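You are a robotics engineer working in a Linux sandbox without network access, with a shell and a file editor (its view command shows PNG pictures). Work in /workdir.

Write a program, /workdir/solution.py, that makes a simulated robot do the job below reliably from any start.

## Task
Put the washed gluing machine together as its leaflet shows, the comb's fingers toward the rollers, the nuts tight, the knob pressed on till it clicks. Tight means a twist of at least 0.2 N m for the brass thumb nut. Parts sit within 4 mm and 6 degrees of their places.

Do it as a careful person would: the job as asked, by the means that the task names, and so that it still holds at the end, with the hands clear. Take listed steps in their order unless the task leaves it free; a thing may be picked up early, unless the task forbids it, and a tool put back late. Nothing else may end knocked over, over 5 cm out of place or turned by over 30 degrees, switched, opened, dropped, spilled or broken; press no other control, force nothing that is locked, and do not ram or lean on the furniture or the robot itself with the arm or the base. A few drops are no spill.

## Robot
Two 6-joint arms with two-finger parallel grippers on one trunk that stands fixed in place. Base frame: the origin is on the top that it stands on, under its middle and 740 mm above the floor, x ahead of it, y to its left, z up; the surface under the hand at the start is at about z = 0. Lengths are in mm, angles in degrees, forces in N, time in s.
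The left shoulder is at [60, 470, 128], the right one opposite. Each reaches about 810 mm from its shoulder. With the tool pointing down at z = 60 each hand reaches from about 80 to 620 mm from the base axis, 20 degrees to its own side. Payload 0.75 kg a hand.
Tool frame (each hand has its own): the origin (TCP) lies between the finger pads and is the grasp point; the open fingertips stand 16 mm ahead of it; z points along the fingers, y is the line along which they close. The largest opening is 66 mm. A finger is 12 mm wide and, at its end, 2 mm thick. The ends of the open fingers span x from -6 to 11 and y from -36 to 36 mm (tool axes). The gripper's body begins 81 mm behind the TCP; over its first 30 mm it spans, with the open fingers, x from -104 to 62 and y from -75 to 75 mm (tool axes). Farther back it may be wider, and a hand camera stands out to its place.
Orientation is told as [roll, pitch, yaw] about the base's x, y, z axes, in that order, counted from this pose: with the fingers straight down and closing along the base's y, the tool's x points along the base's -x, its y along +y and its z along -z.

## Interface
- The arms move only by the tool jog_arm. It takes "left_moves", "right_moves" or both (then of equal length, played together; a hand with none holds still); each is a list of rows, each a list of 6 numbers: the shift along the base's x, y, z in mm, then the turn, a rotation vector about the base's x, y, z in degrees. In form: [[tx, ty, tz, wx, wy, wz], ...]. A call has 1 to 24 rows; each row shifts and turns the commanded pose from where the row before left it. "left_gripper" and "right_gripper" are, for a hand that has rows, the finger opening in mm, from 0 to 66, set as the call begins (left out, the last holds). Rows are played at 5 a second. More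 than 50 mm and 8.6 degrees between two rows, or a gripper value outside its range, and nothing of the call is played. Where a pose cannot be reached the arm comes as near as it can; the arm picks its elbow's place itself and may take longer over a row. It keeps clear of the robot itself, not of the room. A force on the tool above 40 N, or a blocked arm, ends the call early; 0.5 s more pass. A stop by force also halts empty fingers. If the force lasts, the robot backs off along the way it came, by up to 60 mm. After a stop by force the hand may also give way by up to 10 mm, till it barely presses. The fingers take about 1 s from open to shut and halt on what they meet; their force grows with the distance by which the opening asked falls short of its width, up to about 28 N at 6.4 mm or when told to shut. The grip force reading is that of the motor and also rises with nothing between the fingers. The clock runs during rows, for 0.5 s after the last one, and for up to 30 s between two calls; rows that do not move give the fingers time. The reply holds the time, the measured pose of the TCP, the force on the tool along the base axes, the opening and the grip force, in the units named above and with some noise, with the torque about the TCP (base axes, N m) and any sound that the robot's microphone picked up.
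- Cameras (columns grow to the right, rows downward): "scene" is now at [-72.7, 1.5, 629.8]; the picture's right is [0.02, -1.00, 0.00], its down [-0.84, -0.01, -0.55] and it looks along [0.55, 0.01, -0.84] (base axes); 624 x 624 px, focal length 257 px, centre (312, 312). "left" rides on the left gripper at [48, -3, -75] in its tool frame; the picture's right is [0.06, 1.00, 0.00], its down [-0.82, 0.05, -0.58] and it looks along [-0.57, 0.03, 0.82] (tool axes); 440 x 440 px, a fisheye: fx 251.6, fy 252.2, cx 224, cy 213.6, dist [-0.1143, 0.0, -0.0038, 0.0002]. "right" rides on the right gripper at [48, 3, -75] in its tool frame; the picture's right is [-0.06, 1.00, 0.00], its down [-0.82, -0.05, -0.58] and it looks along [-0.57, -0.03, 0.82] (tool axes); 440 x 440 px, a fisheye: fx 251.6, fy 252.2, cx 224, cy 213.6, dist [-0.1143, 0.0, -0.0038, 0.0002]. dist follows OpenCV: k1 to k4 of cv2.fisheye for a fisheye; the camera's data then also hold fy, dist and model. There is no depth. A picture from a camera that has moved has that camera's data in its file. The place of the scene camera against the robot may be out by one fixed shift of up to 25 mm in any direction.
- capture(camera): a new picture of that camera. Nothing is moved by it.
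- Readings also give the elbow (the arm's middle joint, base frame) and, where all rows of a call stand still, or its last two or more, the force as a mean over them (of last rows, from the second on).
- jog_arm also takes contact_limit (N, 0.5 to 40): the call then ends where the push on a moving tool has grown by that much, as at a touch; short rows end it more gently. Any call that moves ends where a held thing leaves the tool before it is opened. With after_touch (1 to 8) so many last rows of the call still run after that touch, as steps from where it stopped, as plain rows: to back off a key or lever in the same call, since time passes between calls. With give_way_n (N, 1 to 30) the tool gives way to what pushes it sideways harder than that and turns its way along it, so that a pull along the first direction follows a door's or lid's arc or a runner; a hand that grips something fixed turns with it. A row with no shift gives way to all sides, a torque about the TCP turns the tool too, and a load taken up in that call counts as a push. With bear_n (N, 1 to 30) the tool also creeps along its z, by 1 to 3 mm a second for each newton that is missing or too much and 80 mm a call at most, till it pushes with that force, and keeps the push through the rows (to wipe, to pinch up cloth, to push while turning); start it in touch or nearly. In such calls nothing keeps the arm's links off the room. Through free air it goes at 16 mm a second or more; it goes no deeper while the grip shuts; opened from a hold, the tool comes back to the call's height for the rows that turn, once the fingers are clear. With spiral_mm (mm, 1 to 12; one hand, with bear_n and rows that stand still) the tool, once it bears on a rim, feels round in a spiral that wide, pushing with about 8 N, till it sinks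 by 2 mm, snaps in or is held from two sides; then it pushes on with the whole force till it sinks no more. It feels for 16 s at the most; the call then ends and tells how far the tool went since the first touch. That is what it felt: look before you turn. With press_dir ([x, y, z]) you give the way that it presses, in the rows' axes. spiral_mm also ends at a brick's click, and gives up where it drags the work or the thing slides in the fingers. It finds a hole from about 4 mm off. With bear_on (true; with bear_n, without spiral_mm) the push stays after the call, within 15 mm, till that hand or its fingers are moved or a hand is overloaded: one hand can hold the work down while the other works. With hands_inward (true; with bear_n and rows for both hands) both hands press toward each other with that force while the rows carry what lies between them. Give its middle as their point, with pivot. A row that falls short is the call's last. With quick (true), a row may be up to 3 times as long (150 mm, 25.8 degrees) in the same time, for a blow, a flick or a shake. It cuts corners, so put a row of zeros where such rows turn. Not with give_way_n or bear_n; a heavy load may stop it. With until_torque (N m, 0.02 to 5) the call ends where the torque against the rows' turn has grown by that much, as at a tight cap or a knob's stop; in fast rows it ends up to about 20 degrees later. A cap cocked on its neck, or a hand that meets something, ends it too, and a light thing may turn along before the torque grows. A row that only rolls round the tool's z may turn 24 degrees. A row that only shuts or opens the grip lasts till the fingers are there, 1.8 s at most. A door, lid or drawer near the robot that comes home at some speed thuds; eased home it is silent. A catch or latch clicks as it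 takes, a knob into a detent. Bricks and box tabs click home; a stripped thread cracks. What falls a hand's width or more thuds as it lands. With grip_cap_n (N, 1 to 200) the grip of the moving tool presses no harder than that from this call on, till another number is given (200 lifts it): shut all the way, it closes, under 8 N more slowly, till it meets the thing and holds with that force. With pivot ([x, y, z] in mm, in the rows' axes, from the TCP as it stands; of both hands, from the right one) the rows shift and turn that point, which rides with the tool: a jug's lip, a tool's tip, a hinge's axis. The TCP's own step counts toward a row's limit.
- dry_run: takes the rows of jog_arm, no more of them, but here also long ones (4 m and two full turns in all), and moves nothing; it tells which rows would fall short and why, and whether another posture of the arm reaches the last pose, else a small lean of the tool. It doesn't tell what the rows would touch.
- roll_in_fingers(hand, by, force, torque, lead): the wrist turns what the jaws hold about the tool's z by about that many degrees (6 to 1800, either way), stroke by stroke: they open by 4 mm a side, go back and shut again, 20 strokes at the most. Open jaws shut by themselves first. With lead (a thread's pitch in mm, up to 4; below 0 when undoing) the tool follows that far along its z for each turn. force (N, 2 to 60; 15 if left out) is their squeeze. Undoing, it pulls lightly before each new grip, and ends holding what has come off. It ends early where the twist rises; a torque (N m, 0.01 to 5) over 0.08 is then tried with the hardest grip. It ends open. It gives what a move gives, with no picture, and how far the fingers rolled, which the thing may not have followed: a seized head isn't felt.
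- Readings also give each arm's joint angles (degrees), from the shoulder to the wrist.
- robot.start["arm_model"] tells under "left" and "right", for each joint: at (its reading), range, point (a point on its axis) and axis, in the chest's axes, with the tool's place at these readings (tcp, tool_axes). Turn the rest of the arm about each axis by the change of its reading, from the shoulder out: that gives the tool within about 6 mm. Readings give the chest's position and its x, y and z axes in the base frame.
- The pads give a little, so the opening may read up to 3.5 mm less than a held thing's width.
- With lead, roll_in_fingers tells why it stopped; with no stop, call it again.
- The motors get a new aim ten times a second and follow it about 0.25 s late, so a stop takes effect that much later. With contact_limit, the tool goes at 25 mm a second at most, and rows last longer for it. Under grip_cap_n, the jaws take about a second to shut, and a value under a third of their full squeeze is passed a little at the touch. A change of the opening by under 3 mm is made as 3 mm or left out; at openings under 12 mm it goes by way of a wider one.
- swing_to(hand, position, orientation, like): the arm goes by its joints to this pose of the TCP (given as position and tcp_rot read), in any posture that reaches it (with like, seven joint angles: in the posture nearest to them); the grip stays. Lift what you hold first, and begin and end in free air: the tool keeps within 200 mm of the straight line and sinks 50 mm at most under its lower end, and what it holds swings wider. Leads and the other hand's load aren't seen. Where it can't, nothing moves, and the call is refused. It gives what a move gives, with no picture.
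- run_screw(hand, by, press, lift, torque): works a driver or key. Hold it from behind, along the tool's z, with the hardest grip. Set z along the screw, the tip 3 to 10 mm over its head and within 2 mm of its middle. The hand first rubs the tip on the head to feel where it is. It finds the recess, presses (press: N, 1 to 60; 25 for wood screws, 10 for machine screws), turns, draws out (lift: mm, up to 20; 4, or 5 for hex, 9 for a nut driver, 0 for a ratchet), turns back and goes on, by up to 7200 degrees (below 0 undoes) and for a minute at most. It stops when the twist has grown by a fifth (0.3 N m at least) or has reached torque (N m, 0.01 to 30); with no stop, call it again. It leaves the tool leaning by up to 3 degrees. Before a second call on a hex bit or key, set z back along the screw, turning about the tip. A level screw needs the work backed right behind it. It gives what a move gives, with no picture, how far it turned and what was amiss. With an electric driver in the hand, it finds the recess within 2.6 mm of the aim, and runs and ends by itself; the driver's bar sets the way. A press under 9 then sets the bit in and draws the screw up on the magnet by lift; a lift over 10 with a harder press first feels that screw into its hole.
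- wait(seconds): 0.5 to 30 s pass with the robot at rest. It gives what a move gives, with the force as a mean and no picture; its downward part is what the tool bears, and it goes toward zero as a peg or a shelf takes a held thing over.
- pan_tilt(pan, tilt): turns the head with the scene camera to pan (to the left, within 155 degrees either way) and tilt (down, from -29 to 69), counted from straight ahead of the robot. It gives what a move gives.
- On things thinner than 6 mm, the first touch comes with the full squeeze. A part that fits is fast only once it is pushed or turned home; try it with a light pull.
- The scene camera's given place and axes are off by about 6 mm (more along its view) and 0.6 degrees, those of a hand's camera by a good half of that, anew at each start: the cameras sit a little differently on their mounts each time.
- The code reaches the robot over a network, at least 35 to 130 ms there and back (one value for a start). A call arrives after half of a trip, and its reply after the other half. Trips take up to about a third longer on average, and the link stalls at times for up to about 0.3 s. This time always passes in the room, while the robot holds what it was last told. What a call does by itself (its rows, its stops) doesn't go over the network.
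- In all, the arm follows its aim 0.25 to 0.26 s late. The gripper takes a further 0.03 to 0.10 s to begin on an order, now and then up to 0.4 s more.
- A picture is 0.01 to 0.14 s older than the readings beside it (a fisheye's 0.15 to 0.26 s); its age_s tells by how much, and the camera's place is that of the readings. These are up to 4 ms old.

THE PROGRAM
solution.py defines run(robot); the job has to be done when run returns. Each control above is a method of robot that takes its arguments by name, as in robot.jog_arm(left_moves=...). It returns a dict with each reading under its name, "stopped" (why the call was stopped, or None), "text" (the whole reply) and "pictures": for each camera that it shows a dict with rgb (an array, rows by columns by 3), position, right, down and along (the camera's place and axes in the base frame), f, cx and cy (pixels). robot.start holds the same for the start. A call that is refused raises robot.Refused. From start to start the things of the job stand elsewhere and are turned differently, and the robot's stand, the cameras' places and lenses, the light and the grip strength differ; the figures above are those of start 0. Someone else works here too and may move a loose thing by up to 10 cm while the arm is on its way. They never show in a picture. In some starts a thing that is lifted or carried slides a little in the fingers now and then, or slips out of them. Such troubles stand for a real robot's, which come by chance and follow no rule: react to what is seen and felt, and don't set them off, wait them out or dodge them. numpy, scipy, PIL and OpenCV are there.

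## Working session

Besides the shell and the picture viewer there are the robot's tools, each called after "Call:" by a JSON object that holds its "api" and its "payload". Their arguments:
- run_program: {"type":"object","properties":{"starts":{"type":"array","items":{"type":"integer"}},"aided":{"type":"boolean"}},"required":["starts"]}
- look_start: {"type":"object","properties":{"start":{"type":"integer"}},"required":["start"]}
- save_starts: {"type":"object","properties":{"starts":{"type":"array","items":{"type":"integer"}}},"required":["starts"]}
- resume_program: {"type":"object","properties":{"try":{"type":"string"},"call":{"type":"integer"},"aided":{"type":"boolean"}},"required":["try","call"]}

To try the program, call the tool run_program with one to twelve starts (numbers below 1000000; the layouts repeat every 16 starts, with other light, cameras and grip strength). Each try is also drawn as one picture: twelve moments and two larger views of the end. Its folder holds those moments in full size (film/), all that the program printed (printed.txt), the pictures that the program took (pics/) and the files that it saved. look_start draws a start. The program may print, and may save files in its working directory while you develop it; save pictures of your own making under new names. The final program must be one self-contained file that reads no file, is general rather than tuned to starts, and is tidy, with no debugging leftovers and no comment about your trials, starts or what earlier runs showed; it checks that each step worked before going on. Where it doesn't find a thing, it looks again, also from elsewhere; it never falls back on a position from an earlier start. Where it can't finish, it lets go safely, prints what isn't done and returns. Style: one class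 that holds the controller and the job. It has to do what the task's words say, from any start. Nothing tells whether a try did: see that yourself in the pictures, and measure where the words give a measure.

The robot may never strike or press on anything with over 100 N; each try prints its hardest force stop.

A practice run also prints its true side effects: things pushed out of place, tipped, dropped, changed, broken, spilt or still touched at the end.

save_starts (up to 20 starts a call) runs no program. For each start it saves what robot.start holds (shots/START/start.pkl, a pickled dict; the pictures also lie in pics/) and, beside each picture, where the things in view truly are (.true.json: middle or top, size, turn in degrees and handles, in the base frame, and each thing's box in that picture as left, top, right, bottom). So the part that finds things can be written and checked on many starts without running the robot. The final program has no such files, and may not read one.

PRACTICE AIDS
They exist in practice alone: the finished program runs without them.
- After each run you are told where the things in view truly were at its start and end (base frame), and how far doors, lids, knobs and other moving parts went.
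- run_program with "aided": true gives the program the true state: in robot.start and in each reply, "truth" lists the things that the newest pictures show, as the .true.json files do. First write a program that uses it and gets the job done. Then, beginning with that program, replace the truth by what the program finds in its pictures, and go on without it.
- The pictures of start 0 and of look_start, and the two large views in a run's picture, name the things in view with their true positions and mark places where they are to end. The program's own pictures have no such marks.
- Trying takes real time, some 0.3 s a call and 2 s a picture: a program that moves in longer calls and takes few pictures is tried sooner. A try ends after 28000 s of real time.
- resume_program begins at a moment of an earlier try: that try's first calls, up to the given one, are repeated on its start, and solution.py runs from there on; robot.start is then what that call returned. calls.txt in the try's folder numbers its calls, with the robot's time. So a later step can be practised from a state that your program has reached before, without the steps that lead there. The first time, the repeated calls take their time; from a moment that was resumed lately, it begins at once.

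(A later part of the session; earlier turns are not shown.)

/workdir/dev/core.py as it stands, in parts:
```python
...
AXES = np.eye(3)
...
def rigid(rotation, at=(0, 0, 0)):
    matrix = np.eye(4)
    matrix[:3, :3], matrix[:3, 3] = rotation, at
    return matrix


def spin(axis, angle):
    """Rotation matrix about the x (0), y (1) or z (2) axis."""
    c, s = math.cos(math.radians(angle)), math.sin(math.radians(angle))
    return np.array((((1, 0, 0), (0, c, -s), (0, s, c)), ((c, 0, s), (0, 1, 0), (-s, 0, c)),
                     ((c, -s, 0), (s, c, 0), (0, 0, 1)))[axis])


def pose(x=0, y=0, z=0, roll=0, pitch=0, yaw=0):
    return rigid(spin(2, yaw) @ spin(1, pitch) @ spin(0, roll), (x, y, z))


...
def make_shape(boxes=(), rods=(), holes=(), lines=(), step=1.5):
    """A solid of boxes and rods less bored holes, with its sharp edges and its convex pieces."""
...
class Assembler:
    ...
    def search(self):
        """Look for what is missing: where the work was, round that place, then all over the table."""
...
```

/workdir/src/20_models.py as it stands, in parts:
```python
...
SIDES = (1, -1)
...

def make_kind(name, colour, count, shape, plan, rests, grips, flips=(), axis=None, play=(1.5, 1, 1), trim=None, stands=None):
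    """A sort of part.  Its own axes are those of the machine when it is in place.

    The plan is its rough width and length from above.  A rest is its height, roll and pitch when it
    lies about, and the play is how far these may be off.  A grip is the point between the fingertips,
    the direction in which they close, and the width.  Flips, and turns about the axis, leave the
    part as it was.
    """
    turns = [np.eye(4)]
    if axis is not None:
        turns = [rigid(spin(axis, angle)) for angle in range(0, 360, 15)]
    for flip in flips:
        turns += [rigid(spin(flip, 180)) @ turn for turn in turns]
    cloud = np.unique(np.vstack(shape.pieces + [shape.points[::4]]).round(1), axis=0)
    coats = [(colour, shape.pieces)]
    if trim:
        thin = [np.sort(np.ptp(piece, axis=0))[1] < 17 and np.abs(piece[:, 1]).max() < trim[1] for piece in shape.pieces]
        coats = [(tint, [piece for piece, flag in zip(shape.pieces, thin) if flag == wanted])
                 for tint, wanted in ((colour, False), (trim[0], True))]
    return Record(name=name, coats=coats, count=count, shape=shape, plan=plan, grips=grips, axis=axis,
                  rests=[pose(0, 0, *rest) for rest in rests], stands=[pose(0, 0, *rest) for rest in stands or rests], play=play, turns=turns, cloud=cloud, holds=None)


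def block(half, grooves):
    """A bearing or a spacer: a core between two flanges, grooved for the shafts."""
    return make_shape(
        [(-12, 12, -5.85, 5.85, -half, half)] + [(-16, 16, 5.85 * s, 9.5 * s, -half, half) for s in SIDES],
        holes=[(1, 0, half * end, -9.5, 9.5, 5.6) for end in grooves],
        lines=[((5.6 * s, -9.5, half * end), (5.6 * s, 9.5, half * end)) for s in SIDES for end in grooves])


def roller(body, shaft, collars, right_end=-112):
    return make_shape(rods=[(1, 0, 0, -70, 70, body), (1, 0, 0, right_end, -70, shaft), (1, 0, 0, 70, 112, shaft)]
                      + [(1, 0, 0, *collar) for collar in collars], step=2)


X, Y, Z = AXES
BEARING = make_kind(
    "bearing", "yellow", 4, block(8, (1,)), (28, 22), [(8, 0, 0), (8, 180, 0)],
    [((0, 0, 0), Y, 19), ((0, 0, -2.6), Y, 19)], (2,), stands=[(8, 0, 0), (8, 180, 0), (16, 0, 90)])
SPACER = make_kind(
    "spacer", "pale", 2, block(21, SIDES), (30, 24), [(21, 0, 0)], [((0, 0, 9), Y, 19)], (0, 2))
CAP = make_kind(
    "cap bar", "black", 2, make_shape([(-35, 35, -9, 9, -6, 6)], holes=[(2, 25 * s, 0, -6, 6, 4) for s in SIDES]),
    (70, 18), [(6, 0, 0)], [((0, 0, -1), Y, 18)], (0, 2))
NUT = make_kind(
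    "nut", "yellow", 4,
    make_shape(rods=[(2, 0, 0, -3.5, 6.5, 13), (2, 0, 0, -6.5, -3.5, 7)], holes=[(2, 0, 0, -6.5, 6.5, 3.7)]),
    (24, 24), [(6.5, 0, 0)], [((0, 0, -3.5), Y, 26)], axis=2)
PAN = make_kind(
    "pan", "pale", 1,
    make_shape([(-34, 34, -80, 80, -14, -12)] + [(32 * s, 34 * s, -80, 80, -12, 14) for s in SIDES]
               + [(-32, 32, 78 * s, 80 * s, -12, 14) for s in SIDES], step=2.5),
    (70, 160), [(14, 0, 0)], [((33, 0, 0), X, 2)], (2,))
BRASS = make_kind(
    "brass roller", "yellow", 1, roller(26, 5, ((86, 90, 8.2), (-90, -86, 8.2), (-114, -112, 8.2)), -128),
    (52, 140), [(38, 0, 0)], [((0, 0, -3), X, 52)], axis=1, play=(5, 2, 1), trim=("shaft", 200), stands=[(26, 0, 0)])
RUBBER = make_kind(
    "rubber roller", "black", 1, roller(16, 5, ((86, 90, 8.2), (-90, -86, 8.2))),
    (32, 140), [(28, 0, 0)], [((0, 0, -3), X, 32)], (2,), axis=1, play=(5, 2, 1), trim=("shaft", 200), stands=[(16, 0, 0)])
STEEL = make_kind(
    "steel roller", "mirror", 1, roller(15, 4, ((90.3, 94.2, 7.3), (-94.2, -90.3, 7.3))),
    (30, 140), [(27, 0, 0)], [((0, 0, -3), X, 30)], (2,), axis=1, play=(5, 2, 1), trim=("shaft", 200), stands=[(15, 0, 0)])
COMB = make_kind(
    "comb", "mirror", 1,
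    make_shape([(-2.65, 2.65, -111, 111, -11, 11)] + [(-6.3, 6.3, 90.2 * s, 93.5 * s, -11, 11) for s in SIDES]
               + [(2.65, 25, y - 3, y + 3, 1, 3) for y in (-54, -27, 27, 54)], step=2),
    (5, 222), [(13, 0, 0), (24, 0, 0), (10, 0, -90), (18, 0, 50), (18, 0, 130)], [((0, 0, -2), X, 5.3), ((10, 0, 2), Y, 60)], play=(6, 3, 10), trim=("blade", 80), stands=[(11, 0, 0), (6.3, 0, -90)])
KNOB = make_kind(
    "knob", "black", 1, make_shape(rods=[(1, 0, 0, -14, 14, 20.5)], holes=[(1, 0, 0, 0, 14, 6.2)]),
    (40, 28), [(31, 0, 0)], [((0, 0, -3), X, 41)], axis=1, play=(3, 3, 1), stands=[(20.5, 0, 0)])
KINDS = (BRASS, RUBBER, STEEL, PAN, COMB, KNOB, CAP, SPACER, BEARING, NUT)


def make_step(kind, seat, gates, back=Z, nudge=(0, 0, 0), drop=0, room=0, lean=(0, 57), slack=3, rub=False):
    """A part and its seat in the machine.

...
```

View /tmp/a.png

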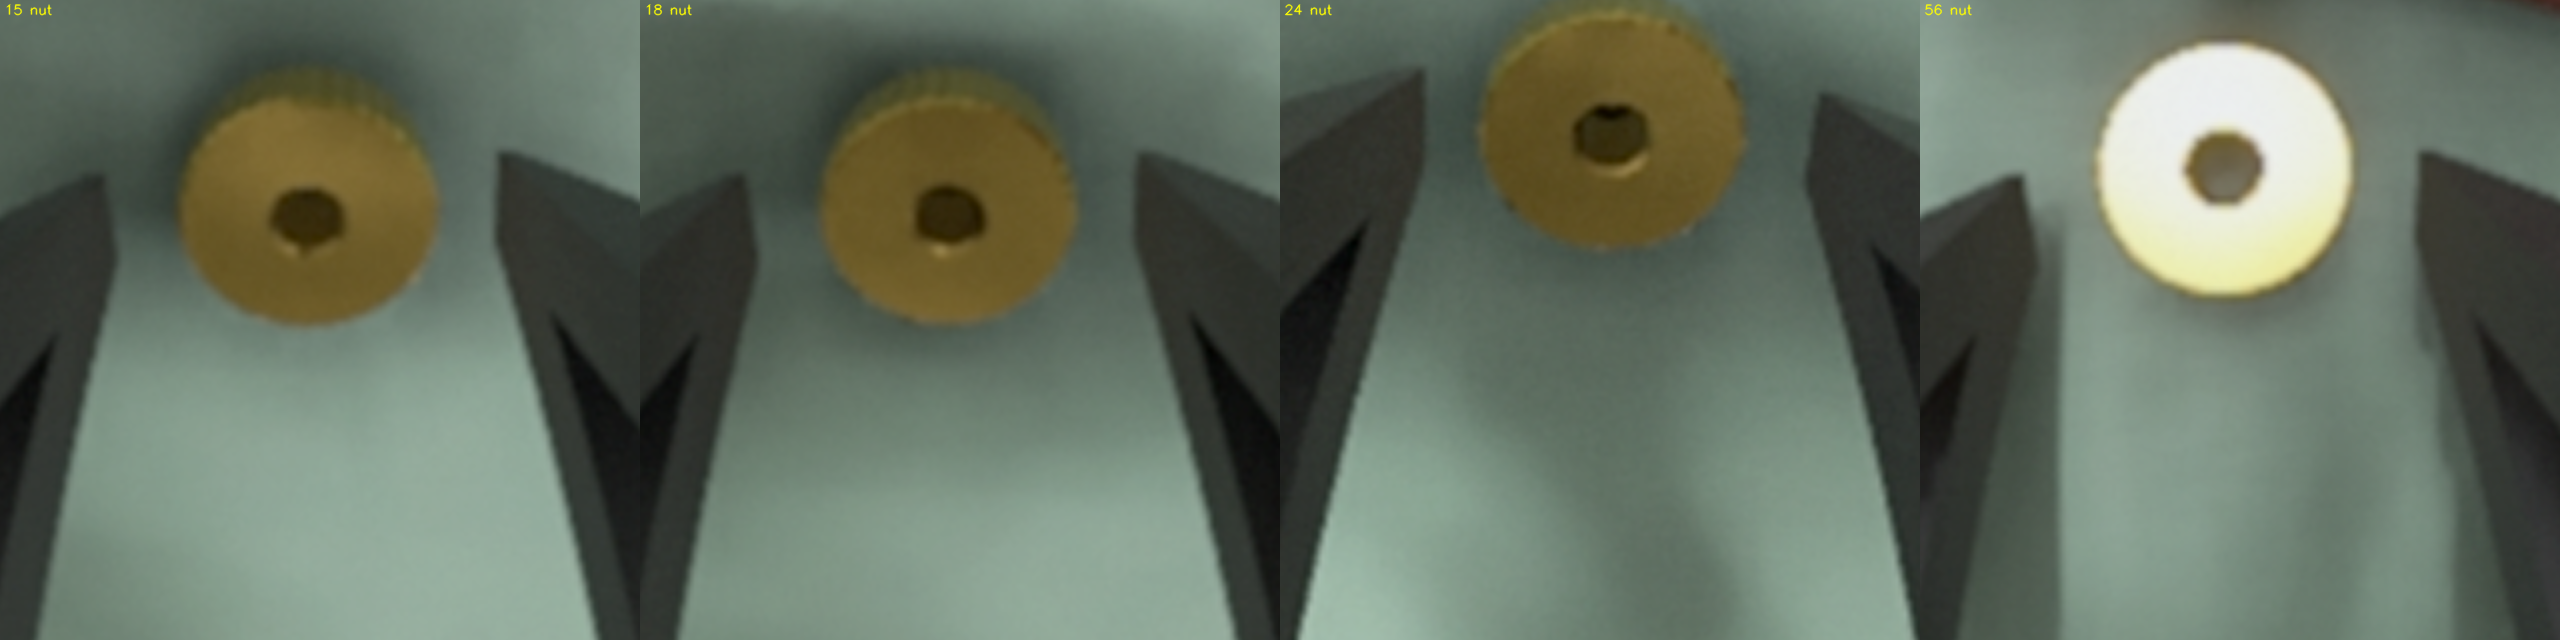

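```bash
cd /workdir && python - <<'EOF'
import glob,re,numpy as np,collections
S=collections.defaultdict(list)
for f in sorted(glob.glob('runs/0[12]*/notes.txt')+glob.glob('runs/03*/notes.txt')):
    kind=None
    for l in open(f):
        m=re.search(r'===== \d+ (.*)',l)
        if m: kind=m.group(1)
        m=re.search(r'L(\d+)\] hold ([\d.]+) (\d+) \[(.*?)\]',l)
        if m:
            d=np.array(m.group(4).split(),float); sc=float(m.group(2)); S[kind].append((sc,int(m.group(3))))
            if (np.abs(d[:3]).max()>2.5 or np.abs(d[3:]).max()>6 or sc<0.4) and int(f[5:8])>=18: print(f[5:16],m.group(1),kind,sc,m.group(3),d)
for k,v in S.items():
    v=np.array(v); print(k,len(v),np.percentile(v[:,0],[0,2,10,50]).round(2),np.percentile(v[:,1],[0,50]))
EOF
grep -h CHECK runs/022*/notes.txt runs/034*/notes.txt | sed -E 's/ +/ /g' | cut -d' ' -f3- | head -50
```

```text
018_start22 6 bearing 0.0 0 [-0. -0. -0.  0.  0. -0.]
018_start22 7 bearing 0.0 0 [ 0.  0. -0. -0. -0. -0.]
018_start22 8 bearing 0.0 0 [ 0.  0.  0.  0. -0.  0.]
019_start19 20 pan 0.63 311 [-3.56 -0.28  1.04  0.13  0.46  0.04]
019_start19 24 pan 0.72 238 [ 3.25 -0.08 -0.32  0.13  1.77 -0.11]
019_start22 9 bearing 0.0 0 [ 0.  0. -0. -0. -0. -0.]
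019_start22 22 pan 0.69 204 [ 0.39 -0.25  2.78  0.89  0.24 -0.25]
021_start19 18 pan 0.53 249 [ 0.97 -0.19 -4.29 -0.41  1.37  0.2 ]
022_start19 19 pan 0.49 262 [-0.56 -0.15 -5.26 -0.5   1.18  0.15]
022_start22 6 bearing 0.0 0 [ 0.  0. -0. -0. -0.  0.]
022_start28 2 bearing 0.78 122 [ 0.04 -0.42 -2.52 -0.21  1.42 -0.08]
022_start28 29 brass roller 0.73 203 [-0.88  0.25 -2.65  0.   -0.53 -0.31]
022_start28 50 steel roller 0.66 197 [-0.52  0.32  5.71 -0.03 -1.02 -0.19]
022_start28 83 bearing 0.7 134 [ 0.37 -0.16  0.6   0.13  9.5  -0.87]
022_start28 122 cap bar 0.8 127 [-0.04 -0.05 -3.73  0.09 -1.2   0.03]
022_start28 155 cap bar 0.58 131 [-0.12  0.14  4.57 -0.27 -1.38  0.04]
022_start28 160 cap bar 0.71 125 [ 0.37 -0.12 -4.28  0.1   0.87 -0.11]
031_start19 8 None 0.25 91 [ 0.29  0.84 -1.81 -0.08 -2.1   0.28]
031_start19 9 None 0.0 0 [ 0.  0. -0. -0.  0.  0.]
031_start19 10 None 0.0 0 [ 0.  0. -0.  0.  0.  0.]
031_start19 11 None 0.0 0 [ 0.  0. -0. -0. -0. -0.]
031_start19 12 None 0.0 0 [ 0. -0. -0. -0. -0.  0.]
031_start19 13 None 0.0 0 [ 0.  0. -0. -0. -0.  0.]
032_start19 2 None 0.0 0 [ 0.  0. -0. -0. -0. -0.]
033_start19 0 None 0.0 0 [ 0.  0. -0.  0.  0. -0.]
033_start19 1 None 0.0 0 [ 0.  0. -0. -0. -0.  0.]
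033_start19 2 None 0.0 0 [-0.  0. -0.  0.  0. -0.]
033_start19 3 None 0.0 0 [ 0.  0. -0.  0.  0. -0.]
None 126 [0.   0.   0.52 0.7 ] [  0. 110.]
bearing 171 [0.   0.   0.6  0.69] [  0. 108.]
pan 85 [0.49 0.52 0.56 0.73] [123. 248.]
brass roller 24 [0.67 0.67 0.71 0.76] [155. 168.]
comb 20 [0.53 0.55 0.6  0.65] [287. 370.]
steel roller 13 [0.58 0.59 0.63 0.67] [187. 204.]
spacer 34 [0.48 0.48 0.53 0.7 ] [ 67. 154.]
rubber roller 12 [0.64 0.64 0.64 0.68] [185. 193.]
cap bar 66 [0.58 0.67 0.73 0.81] [113. 130.]
nut 20 [0.62 0.63 0.66 0.7 ] [53. 71.]
knob 4 [0.64 0.64 0.64 0.7 ] [71.  71.5]
L8] CHECK 0.77 84.58 [-0.56 0.28 -0.65 -0.58 -0.49 -0.02]
L16] CHECK 0.64 39.24 [-0.04 -0.63 0.47 -0.18 -0.13 0.09]
L24] CHECK 0.67 482.09 [ 0.77 0.76 0.13 -0.14 -1.02 -0.05]
L33] CHECK 0.67 250.68 [ 0.93 -1.82 -0.00 0.11 -0.00 -0.07]
L47] CHECK 0.77 434.83 [ 0.08 -0.21 0.55 0.23 -0.23 0.12]
L56] CHECK 0.47 154.09 [ 1.11 1.06 -2.33 0.39 0.00 0.08]
L65] CHECK 0.83 89.22 [ 0.02 0.28 2.21 -0.07 0.37 -0.25]
L75] CHECK 0.33 124.84 [-0.57 0.25 2.38 3.04 -0.96 -0.18]
L83] CHECK 0.84 216.25 [ 0.45 0.36 -1.28 -0.34 -0.01 -0.35]
L103] CHECK 0.65 98.62 [-0.90 0.29 0.15 0.17 -0.06 0.07]
L115] CHECK 0.67 120.78 [-0.86 -0.37 0.93 -0.29 0.10 -0.14]
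L123] CHECK 0.67 179.14 [ 0.64 0.02 -1.79 -0.04 -0.37 -0.05]
L131] CHECK 0.71 151.92 [ 1.07 -0.66 -0.52 0.26 -0.37 -0.02]
L7] CHECK 0.75 75.0 [-0.46 0.61 -0.39 0.81 -0.47 -0.24]
L15] CHECK 0.76 93.71 [-0.21 -0.38 1.16 -0.69 0.37 0.13]
L23] CHECK 0.8 481.28 [ 1.44 -1.07 -0.27 -0.46 -0.57 -0.17]
L32] CHECK 0.72 254.11 [ 0.63 -1.69 -0.18 -0.38 -0.01 -0.36]
L47] CHECK 0.83 429.07 [ 0.37 -0.18 0.36 -0.09 0.06 0.06]
L55] CHECK 0.46 158.77 [ 0.49 0.63 -1.30 0.18 -0.00 -0.03]
L68] CHECK 0.42 93.33 [ 0.22 1.10 2.99 -0.20 1.83 -1.77]
L76] CHECK 0.44 103.94 [ 0.27 -0.40 0.89 0.34 0.85 0.58]
L87] CHECK 0.78 255.81 [ 1.61 -1.71 -1.01 -0.17 0.00 0.09]
L100] CHECK 0.73 121.41 [-0.63 0.33 0.16 -0.83 -0.20 -0.20]
L108] CHECK 0.79 114.84 [-0.32 -0.45 0.67 -0.43 -0.19 -0.03]
L121] CHECK 0.76 151.96 [ 0.57 -0.21 -1.47 -0.12 -1.81 -0.17]
L129] CHECK 0.76 155.99 [ 0.24 -0.36 -0.54 -0.04 -0.53 -0.20]
L8] CHECK 0.6 61.02 [ 0.13 0.08 0.60 0.57 0.08 -0.22]
L16] CHECK 0.65 39.37 [ 0.05 -0.36 -0.07 0.15 -0.02 -0.11]
L26] CHECK 0.82 482.24 [ 1.05 0.90 -0.49 -0.14 -0.53 -0.03]
L35] CHECK 0.71 260.63 [ 0.71 -0.13 -0.15 -0.15 -0.00 -0.11]
L44] CHECK 0.77 369.13 [ 0.07 0.08 1.29 -0.43 0.62 -0.24]
L52] CHECK 0.42 154.92 [ 0.99 0.72 -1.47 -0.44 0.00 0.01]
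L60] CHECK 0.64 89.64 [-0.29 0.53 0.78 0.41 -0.34 0.10]
L68] CHECK 0.39 76.1 [ 0.07 1.36 3.38 -0.82 -0.30 -0.34]
L77] CHECK 0.77 253.36 [ 0.99 -1.55 -0.99 -0.38 0.00 0.03]
L93] CHECK 0.68 118.08 [-0.30 0.08 1.82 0.46 -0.47 -0.07]
L101] CHECK 0.68 105.73 [-0.19 -0.50 2.31 -0.32 -0.73 -0.55]
L13] CHECK 0.72 87.46 [ 0.08 -0.32 -2.27 0.53 0.22 -0.00]
L36] CHECK 0.56 101.7 [ 0.09 -0.48 -1.13 0.66 0.68 -0.00]
L54] CHECK 0.73 90.26 [ 0.27 0.66 -2.31 0.13 -0.81 0.00]
L74] CHECK 0.67 101.54 [ 0.10 0.49 -0.70 1.03 0.35 -0.00]
```

```bash
cd /workdir && cp -r src /workdir/src_bak5 && python - <<'EOF'
import re
def sub(p,a,b,n=1):
    s=open(p).read(); assert a in s,(p,a); open(p,'w').write(s.replace(a,b) if n==0 else s.replace(a,b,n))
# ---- models
p='src/20_models.py'
s=open(p).read()
a=s.index('def make_kind'); b=s.index('def block')
s=s[:a].rstrip('\n')+'''


def make_kind(name, colour, count, shape, plan, rests, grips, flips=(), axis=None, play=(1.5, 1, 1),
              trim=None, stands=None, falls=()):
    """A sort of part.  Its own axes are those of the machine when it is in place.

    The plan is its rough width and length from above.  A rest is its height, roll and pitch as it is
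    laid out, and the play is how far these may be off; the stands are the rests in which it may be
    set down, and the falls those in which it may land.  A grip is the point between the fingertips,
    the direction in which they close, and the width.  Flips, and turns about the axis, leave the
    part as it was.  The trim is the colour of its thin pieces, and how far along it they reach.
    """
    turns = [np.eye(4)]
    if axis is not None:
        turns = [rigid(spin(axis, angle)) for angle in range(0, 360, 15)]
    for flip in flips:
        turns += [rigid(spin(flip, 180)) @ turn for turn in turns]
    coats = [(colour, shape.pieces)]
    if trim:
        thin = [np.sort(np.ptp(piece, axis=0))[1] < 17 and np.abs(piece[:, 1]).max() < trim[1]
                for piece in shape.pieces]
        coats = [(tint, [piece for piece, flag in zip(shape.pieces, thin) if flag == wanted])
                 for tint, wanted in ((colour, False), (trim[0], True))]
    rests, stands, falls = ([pose(0, 0, *rest) for rest in group] for group in (rests, stands or rests, falls))
    return Record(name=name, coats=coats, count=count, shape=shape, plan=plan, grips=grips, holds=None,
                  rests=rests, stands=stands, falls=falls, play=play, axis=axis, turns=turns,
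                  cloud=np.unique(np.vstack(shape.pieces + [shape.points[::4]]).round(1), axis=0))


'''+s[b:]
a=s.index('X, Y, Z = AXES'); b=s.index('KINDS = ')
s=s[:a]+'''X, Y, Z = AXES
BEARING = make_kind(
    "bearing", "yellow", 4, block(8, (1,)), (28, 22), [(8, 0, 0), (8, 180, 0)],
    [((0, 0, 0), Y, 19), ((0, 0, -2.6), Y, 19), ((0, 5, 0), X, 32)], (2,),
    stands=[(8, 0, 0), (8, 180, 0), (16, 0, 90)], falls=[(16, 0, 90), (9.5, 90, 0)])
SPACER = make_kind(
    "spacer", "pale", 2, block(21, SIDES), (30, 24), [(21, 0, 0)], [((0, 0, 9), Y, 19), ((0, 5, 9), X, 32)],
    (0, 2), falls=[(16, 0, 90), (9.5, 90, 0)])
CAP = make_kind(
    "cap bar", "black", 2,
    make_shape([(-35, 35, -9, 9, -6, 6)], holes=[(2, 25 * s, 0, -6, 6, 4) for s in SIDES]),
    (70, 18), [(6, 0, 0)], [((0, 0, -1), Y, 18), ((0, 4, 0), Z, 12)], (0, 2),
    stands=[(6, 0, 0), (11, 40, 0)], falls=[(9, 90, 0)])
NUT = make_kind(
    "nut", "yellow", 4,
    make_shape(rods=[(2, 0, 0, -3.5, 6.5, 12.45), (2, 0, 0, -6.5, -3.5, 7)], holes=[(2, 0, 0, -6.5, 6.5, 3.6)]),
    (24, 24), [(6.5, 0, 0)], [((0, 0, -2.5), Y, 25.5)], axis=2)
PAN = make_kind(
    "pan", "pale", 1,
    make_shape([(-34, 34, -80, 80, -14, -12)] + [(32 * s, 34 * s, -80, 80, -12, 14) for s in SIDES]
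               + [(-32, 32, 78 * s, 80 * s, -12, 14) for s in SIDES], step=2.5),
    (70, 160), [(14, 0, 0)], [((33, 0, 0), X, 2)], (2,))
BRASS = make_kind(
    "brass roller", "yellow", 1, roller(26, 5, ((86, 90, 8.2), (-90, -86, 8.2), (-114, -112, 8.2)), -128),
    (52, 140), [(38, 0, 0)], [((0, 0, -3), X, 52)], axis=1, play=(5, 2, 1), trim=("shaft", 200),
    stands=[(26, 0, 0)], falls=[(26, 0, 0)])
RUBBER = make_kind(
    "rubber roller", "black", 1, roller(16, 5, ((86, 90, 8.2), (-90, -86, 8.2))),
    (32, 140), [(28, 0, 0)], [((0, 0, -3), X, 32)], (2,), axis=1, play=(5, 2, 1), trim=("shaft", 200),
    stands=[(16, 0, 0)], falls=[(16, 0, 0)])
STEEL = make_kind(
    "steel roller", "mirror", 1, roller(15, 4, ((90.3, 94.2, 7.3), (-94.2, -90.3, 7.3))),
    (30, 140), [(27, 0, 0)], [((0, 0, -3), X, 30)], (2,), axis=1, play=(5, 2, 1), trim=("shaft", 200),
    stands=[(15, 0, 0)], falls=[(15, 0, 0)])
COMB = make_kind(
    "comb", "mirror", 1,
    make_shape([(-2.65, 2.65, -111, 111, -11, 11)] + [(-6.3, 6.3, 90.2 * s, 93.5 * s, -11, 11) for s in SIDES]
               + [(2.65, 25, y - 3, y + 3, 1, 3) for y in (-54, -27, 27, 54)], step=2),
    (5, 222), [(13, 0, 0), (24, 0, 0), (10, 0, -90), (18, 0, 50), (18, 0, 130)],
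    [((0, 0, -2), X, 5.3), ((10, 0, 2), Y, 60)], play=(6, 3, 10), trim=("blade", 80),
    stands=[(11, 0, 0), (6.3, 0, -90)])
KNOB = make_kind(
    "knob", "black", 1, make_shape(rods=[(1, 0, 0, -14, 14, 20.5)], holes=[(1, 0, 0, 0, 14, 6.2)]),
    (40, 28), [(31, 0, 0)], [((0, 0, -3), X, 41)], axis=1, play=(3, 3, 1),
    stands=[(20.5, 0, 0)], falls=[(20.5, 0, 0), (14, 90, 0)])
'''+s[b:]
open(p,'w').write(s)
EOF
sed -n '/^def make_step/,$p' src/20_models.py | head -16
```

```text
def make_step(kind, seat, gates, back=Z, nudge=(0, 0, 0), drop=0, room=0, lean=(0, 57), slack=3, rub=False):
    """A part and its seat in the machine.

    It goes in against 'back' and may catch at the gates, so far short of its seat; there it may be
    rubbed in.  Once in, it is nudged by so much.  Where the hand has no room at the seat it is let go
    'drop' short of it, give or take the slack; the hand's pose is planned 'room' above it, leaning by
    an angle in the span 'lean'.
    """
    hover = max(gates[0] + 25, 155 - seat[2, 3]) if back[2] else gates[0] + 20
    return Record(kind=kind, seat=seat, gate=gates[0], gates=gates, back=back, hover=hover, nudge=np.array(nudge),
                  drop=drop, room=room, lean=lean, slack=slack, rub=rub)


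TIGHT = 0.2  # N m, for a nut
STROKE = 160  # the wrist turns a nut from so far on one side to so far on the other
NUT_PAD = TIP - (3, 0, 0)  # a nut has to be held near the tool's axis
```

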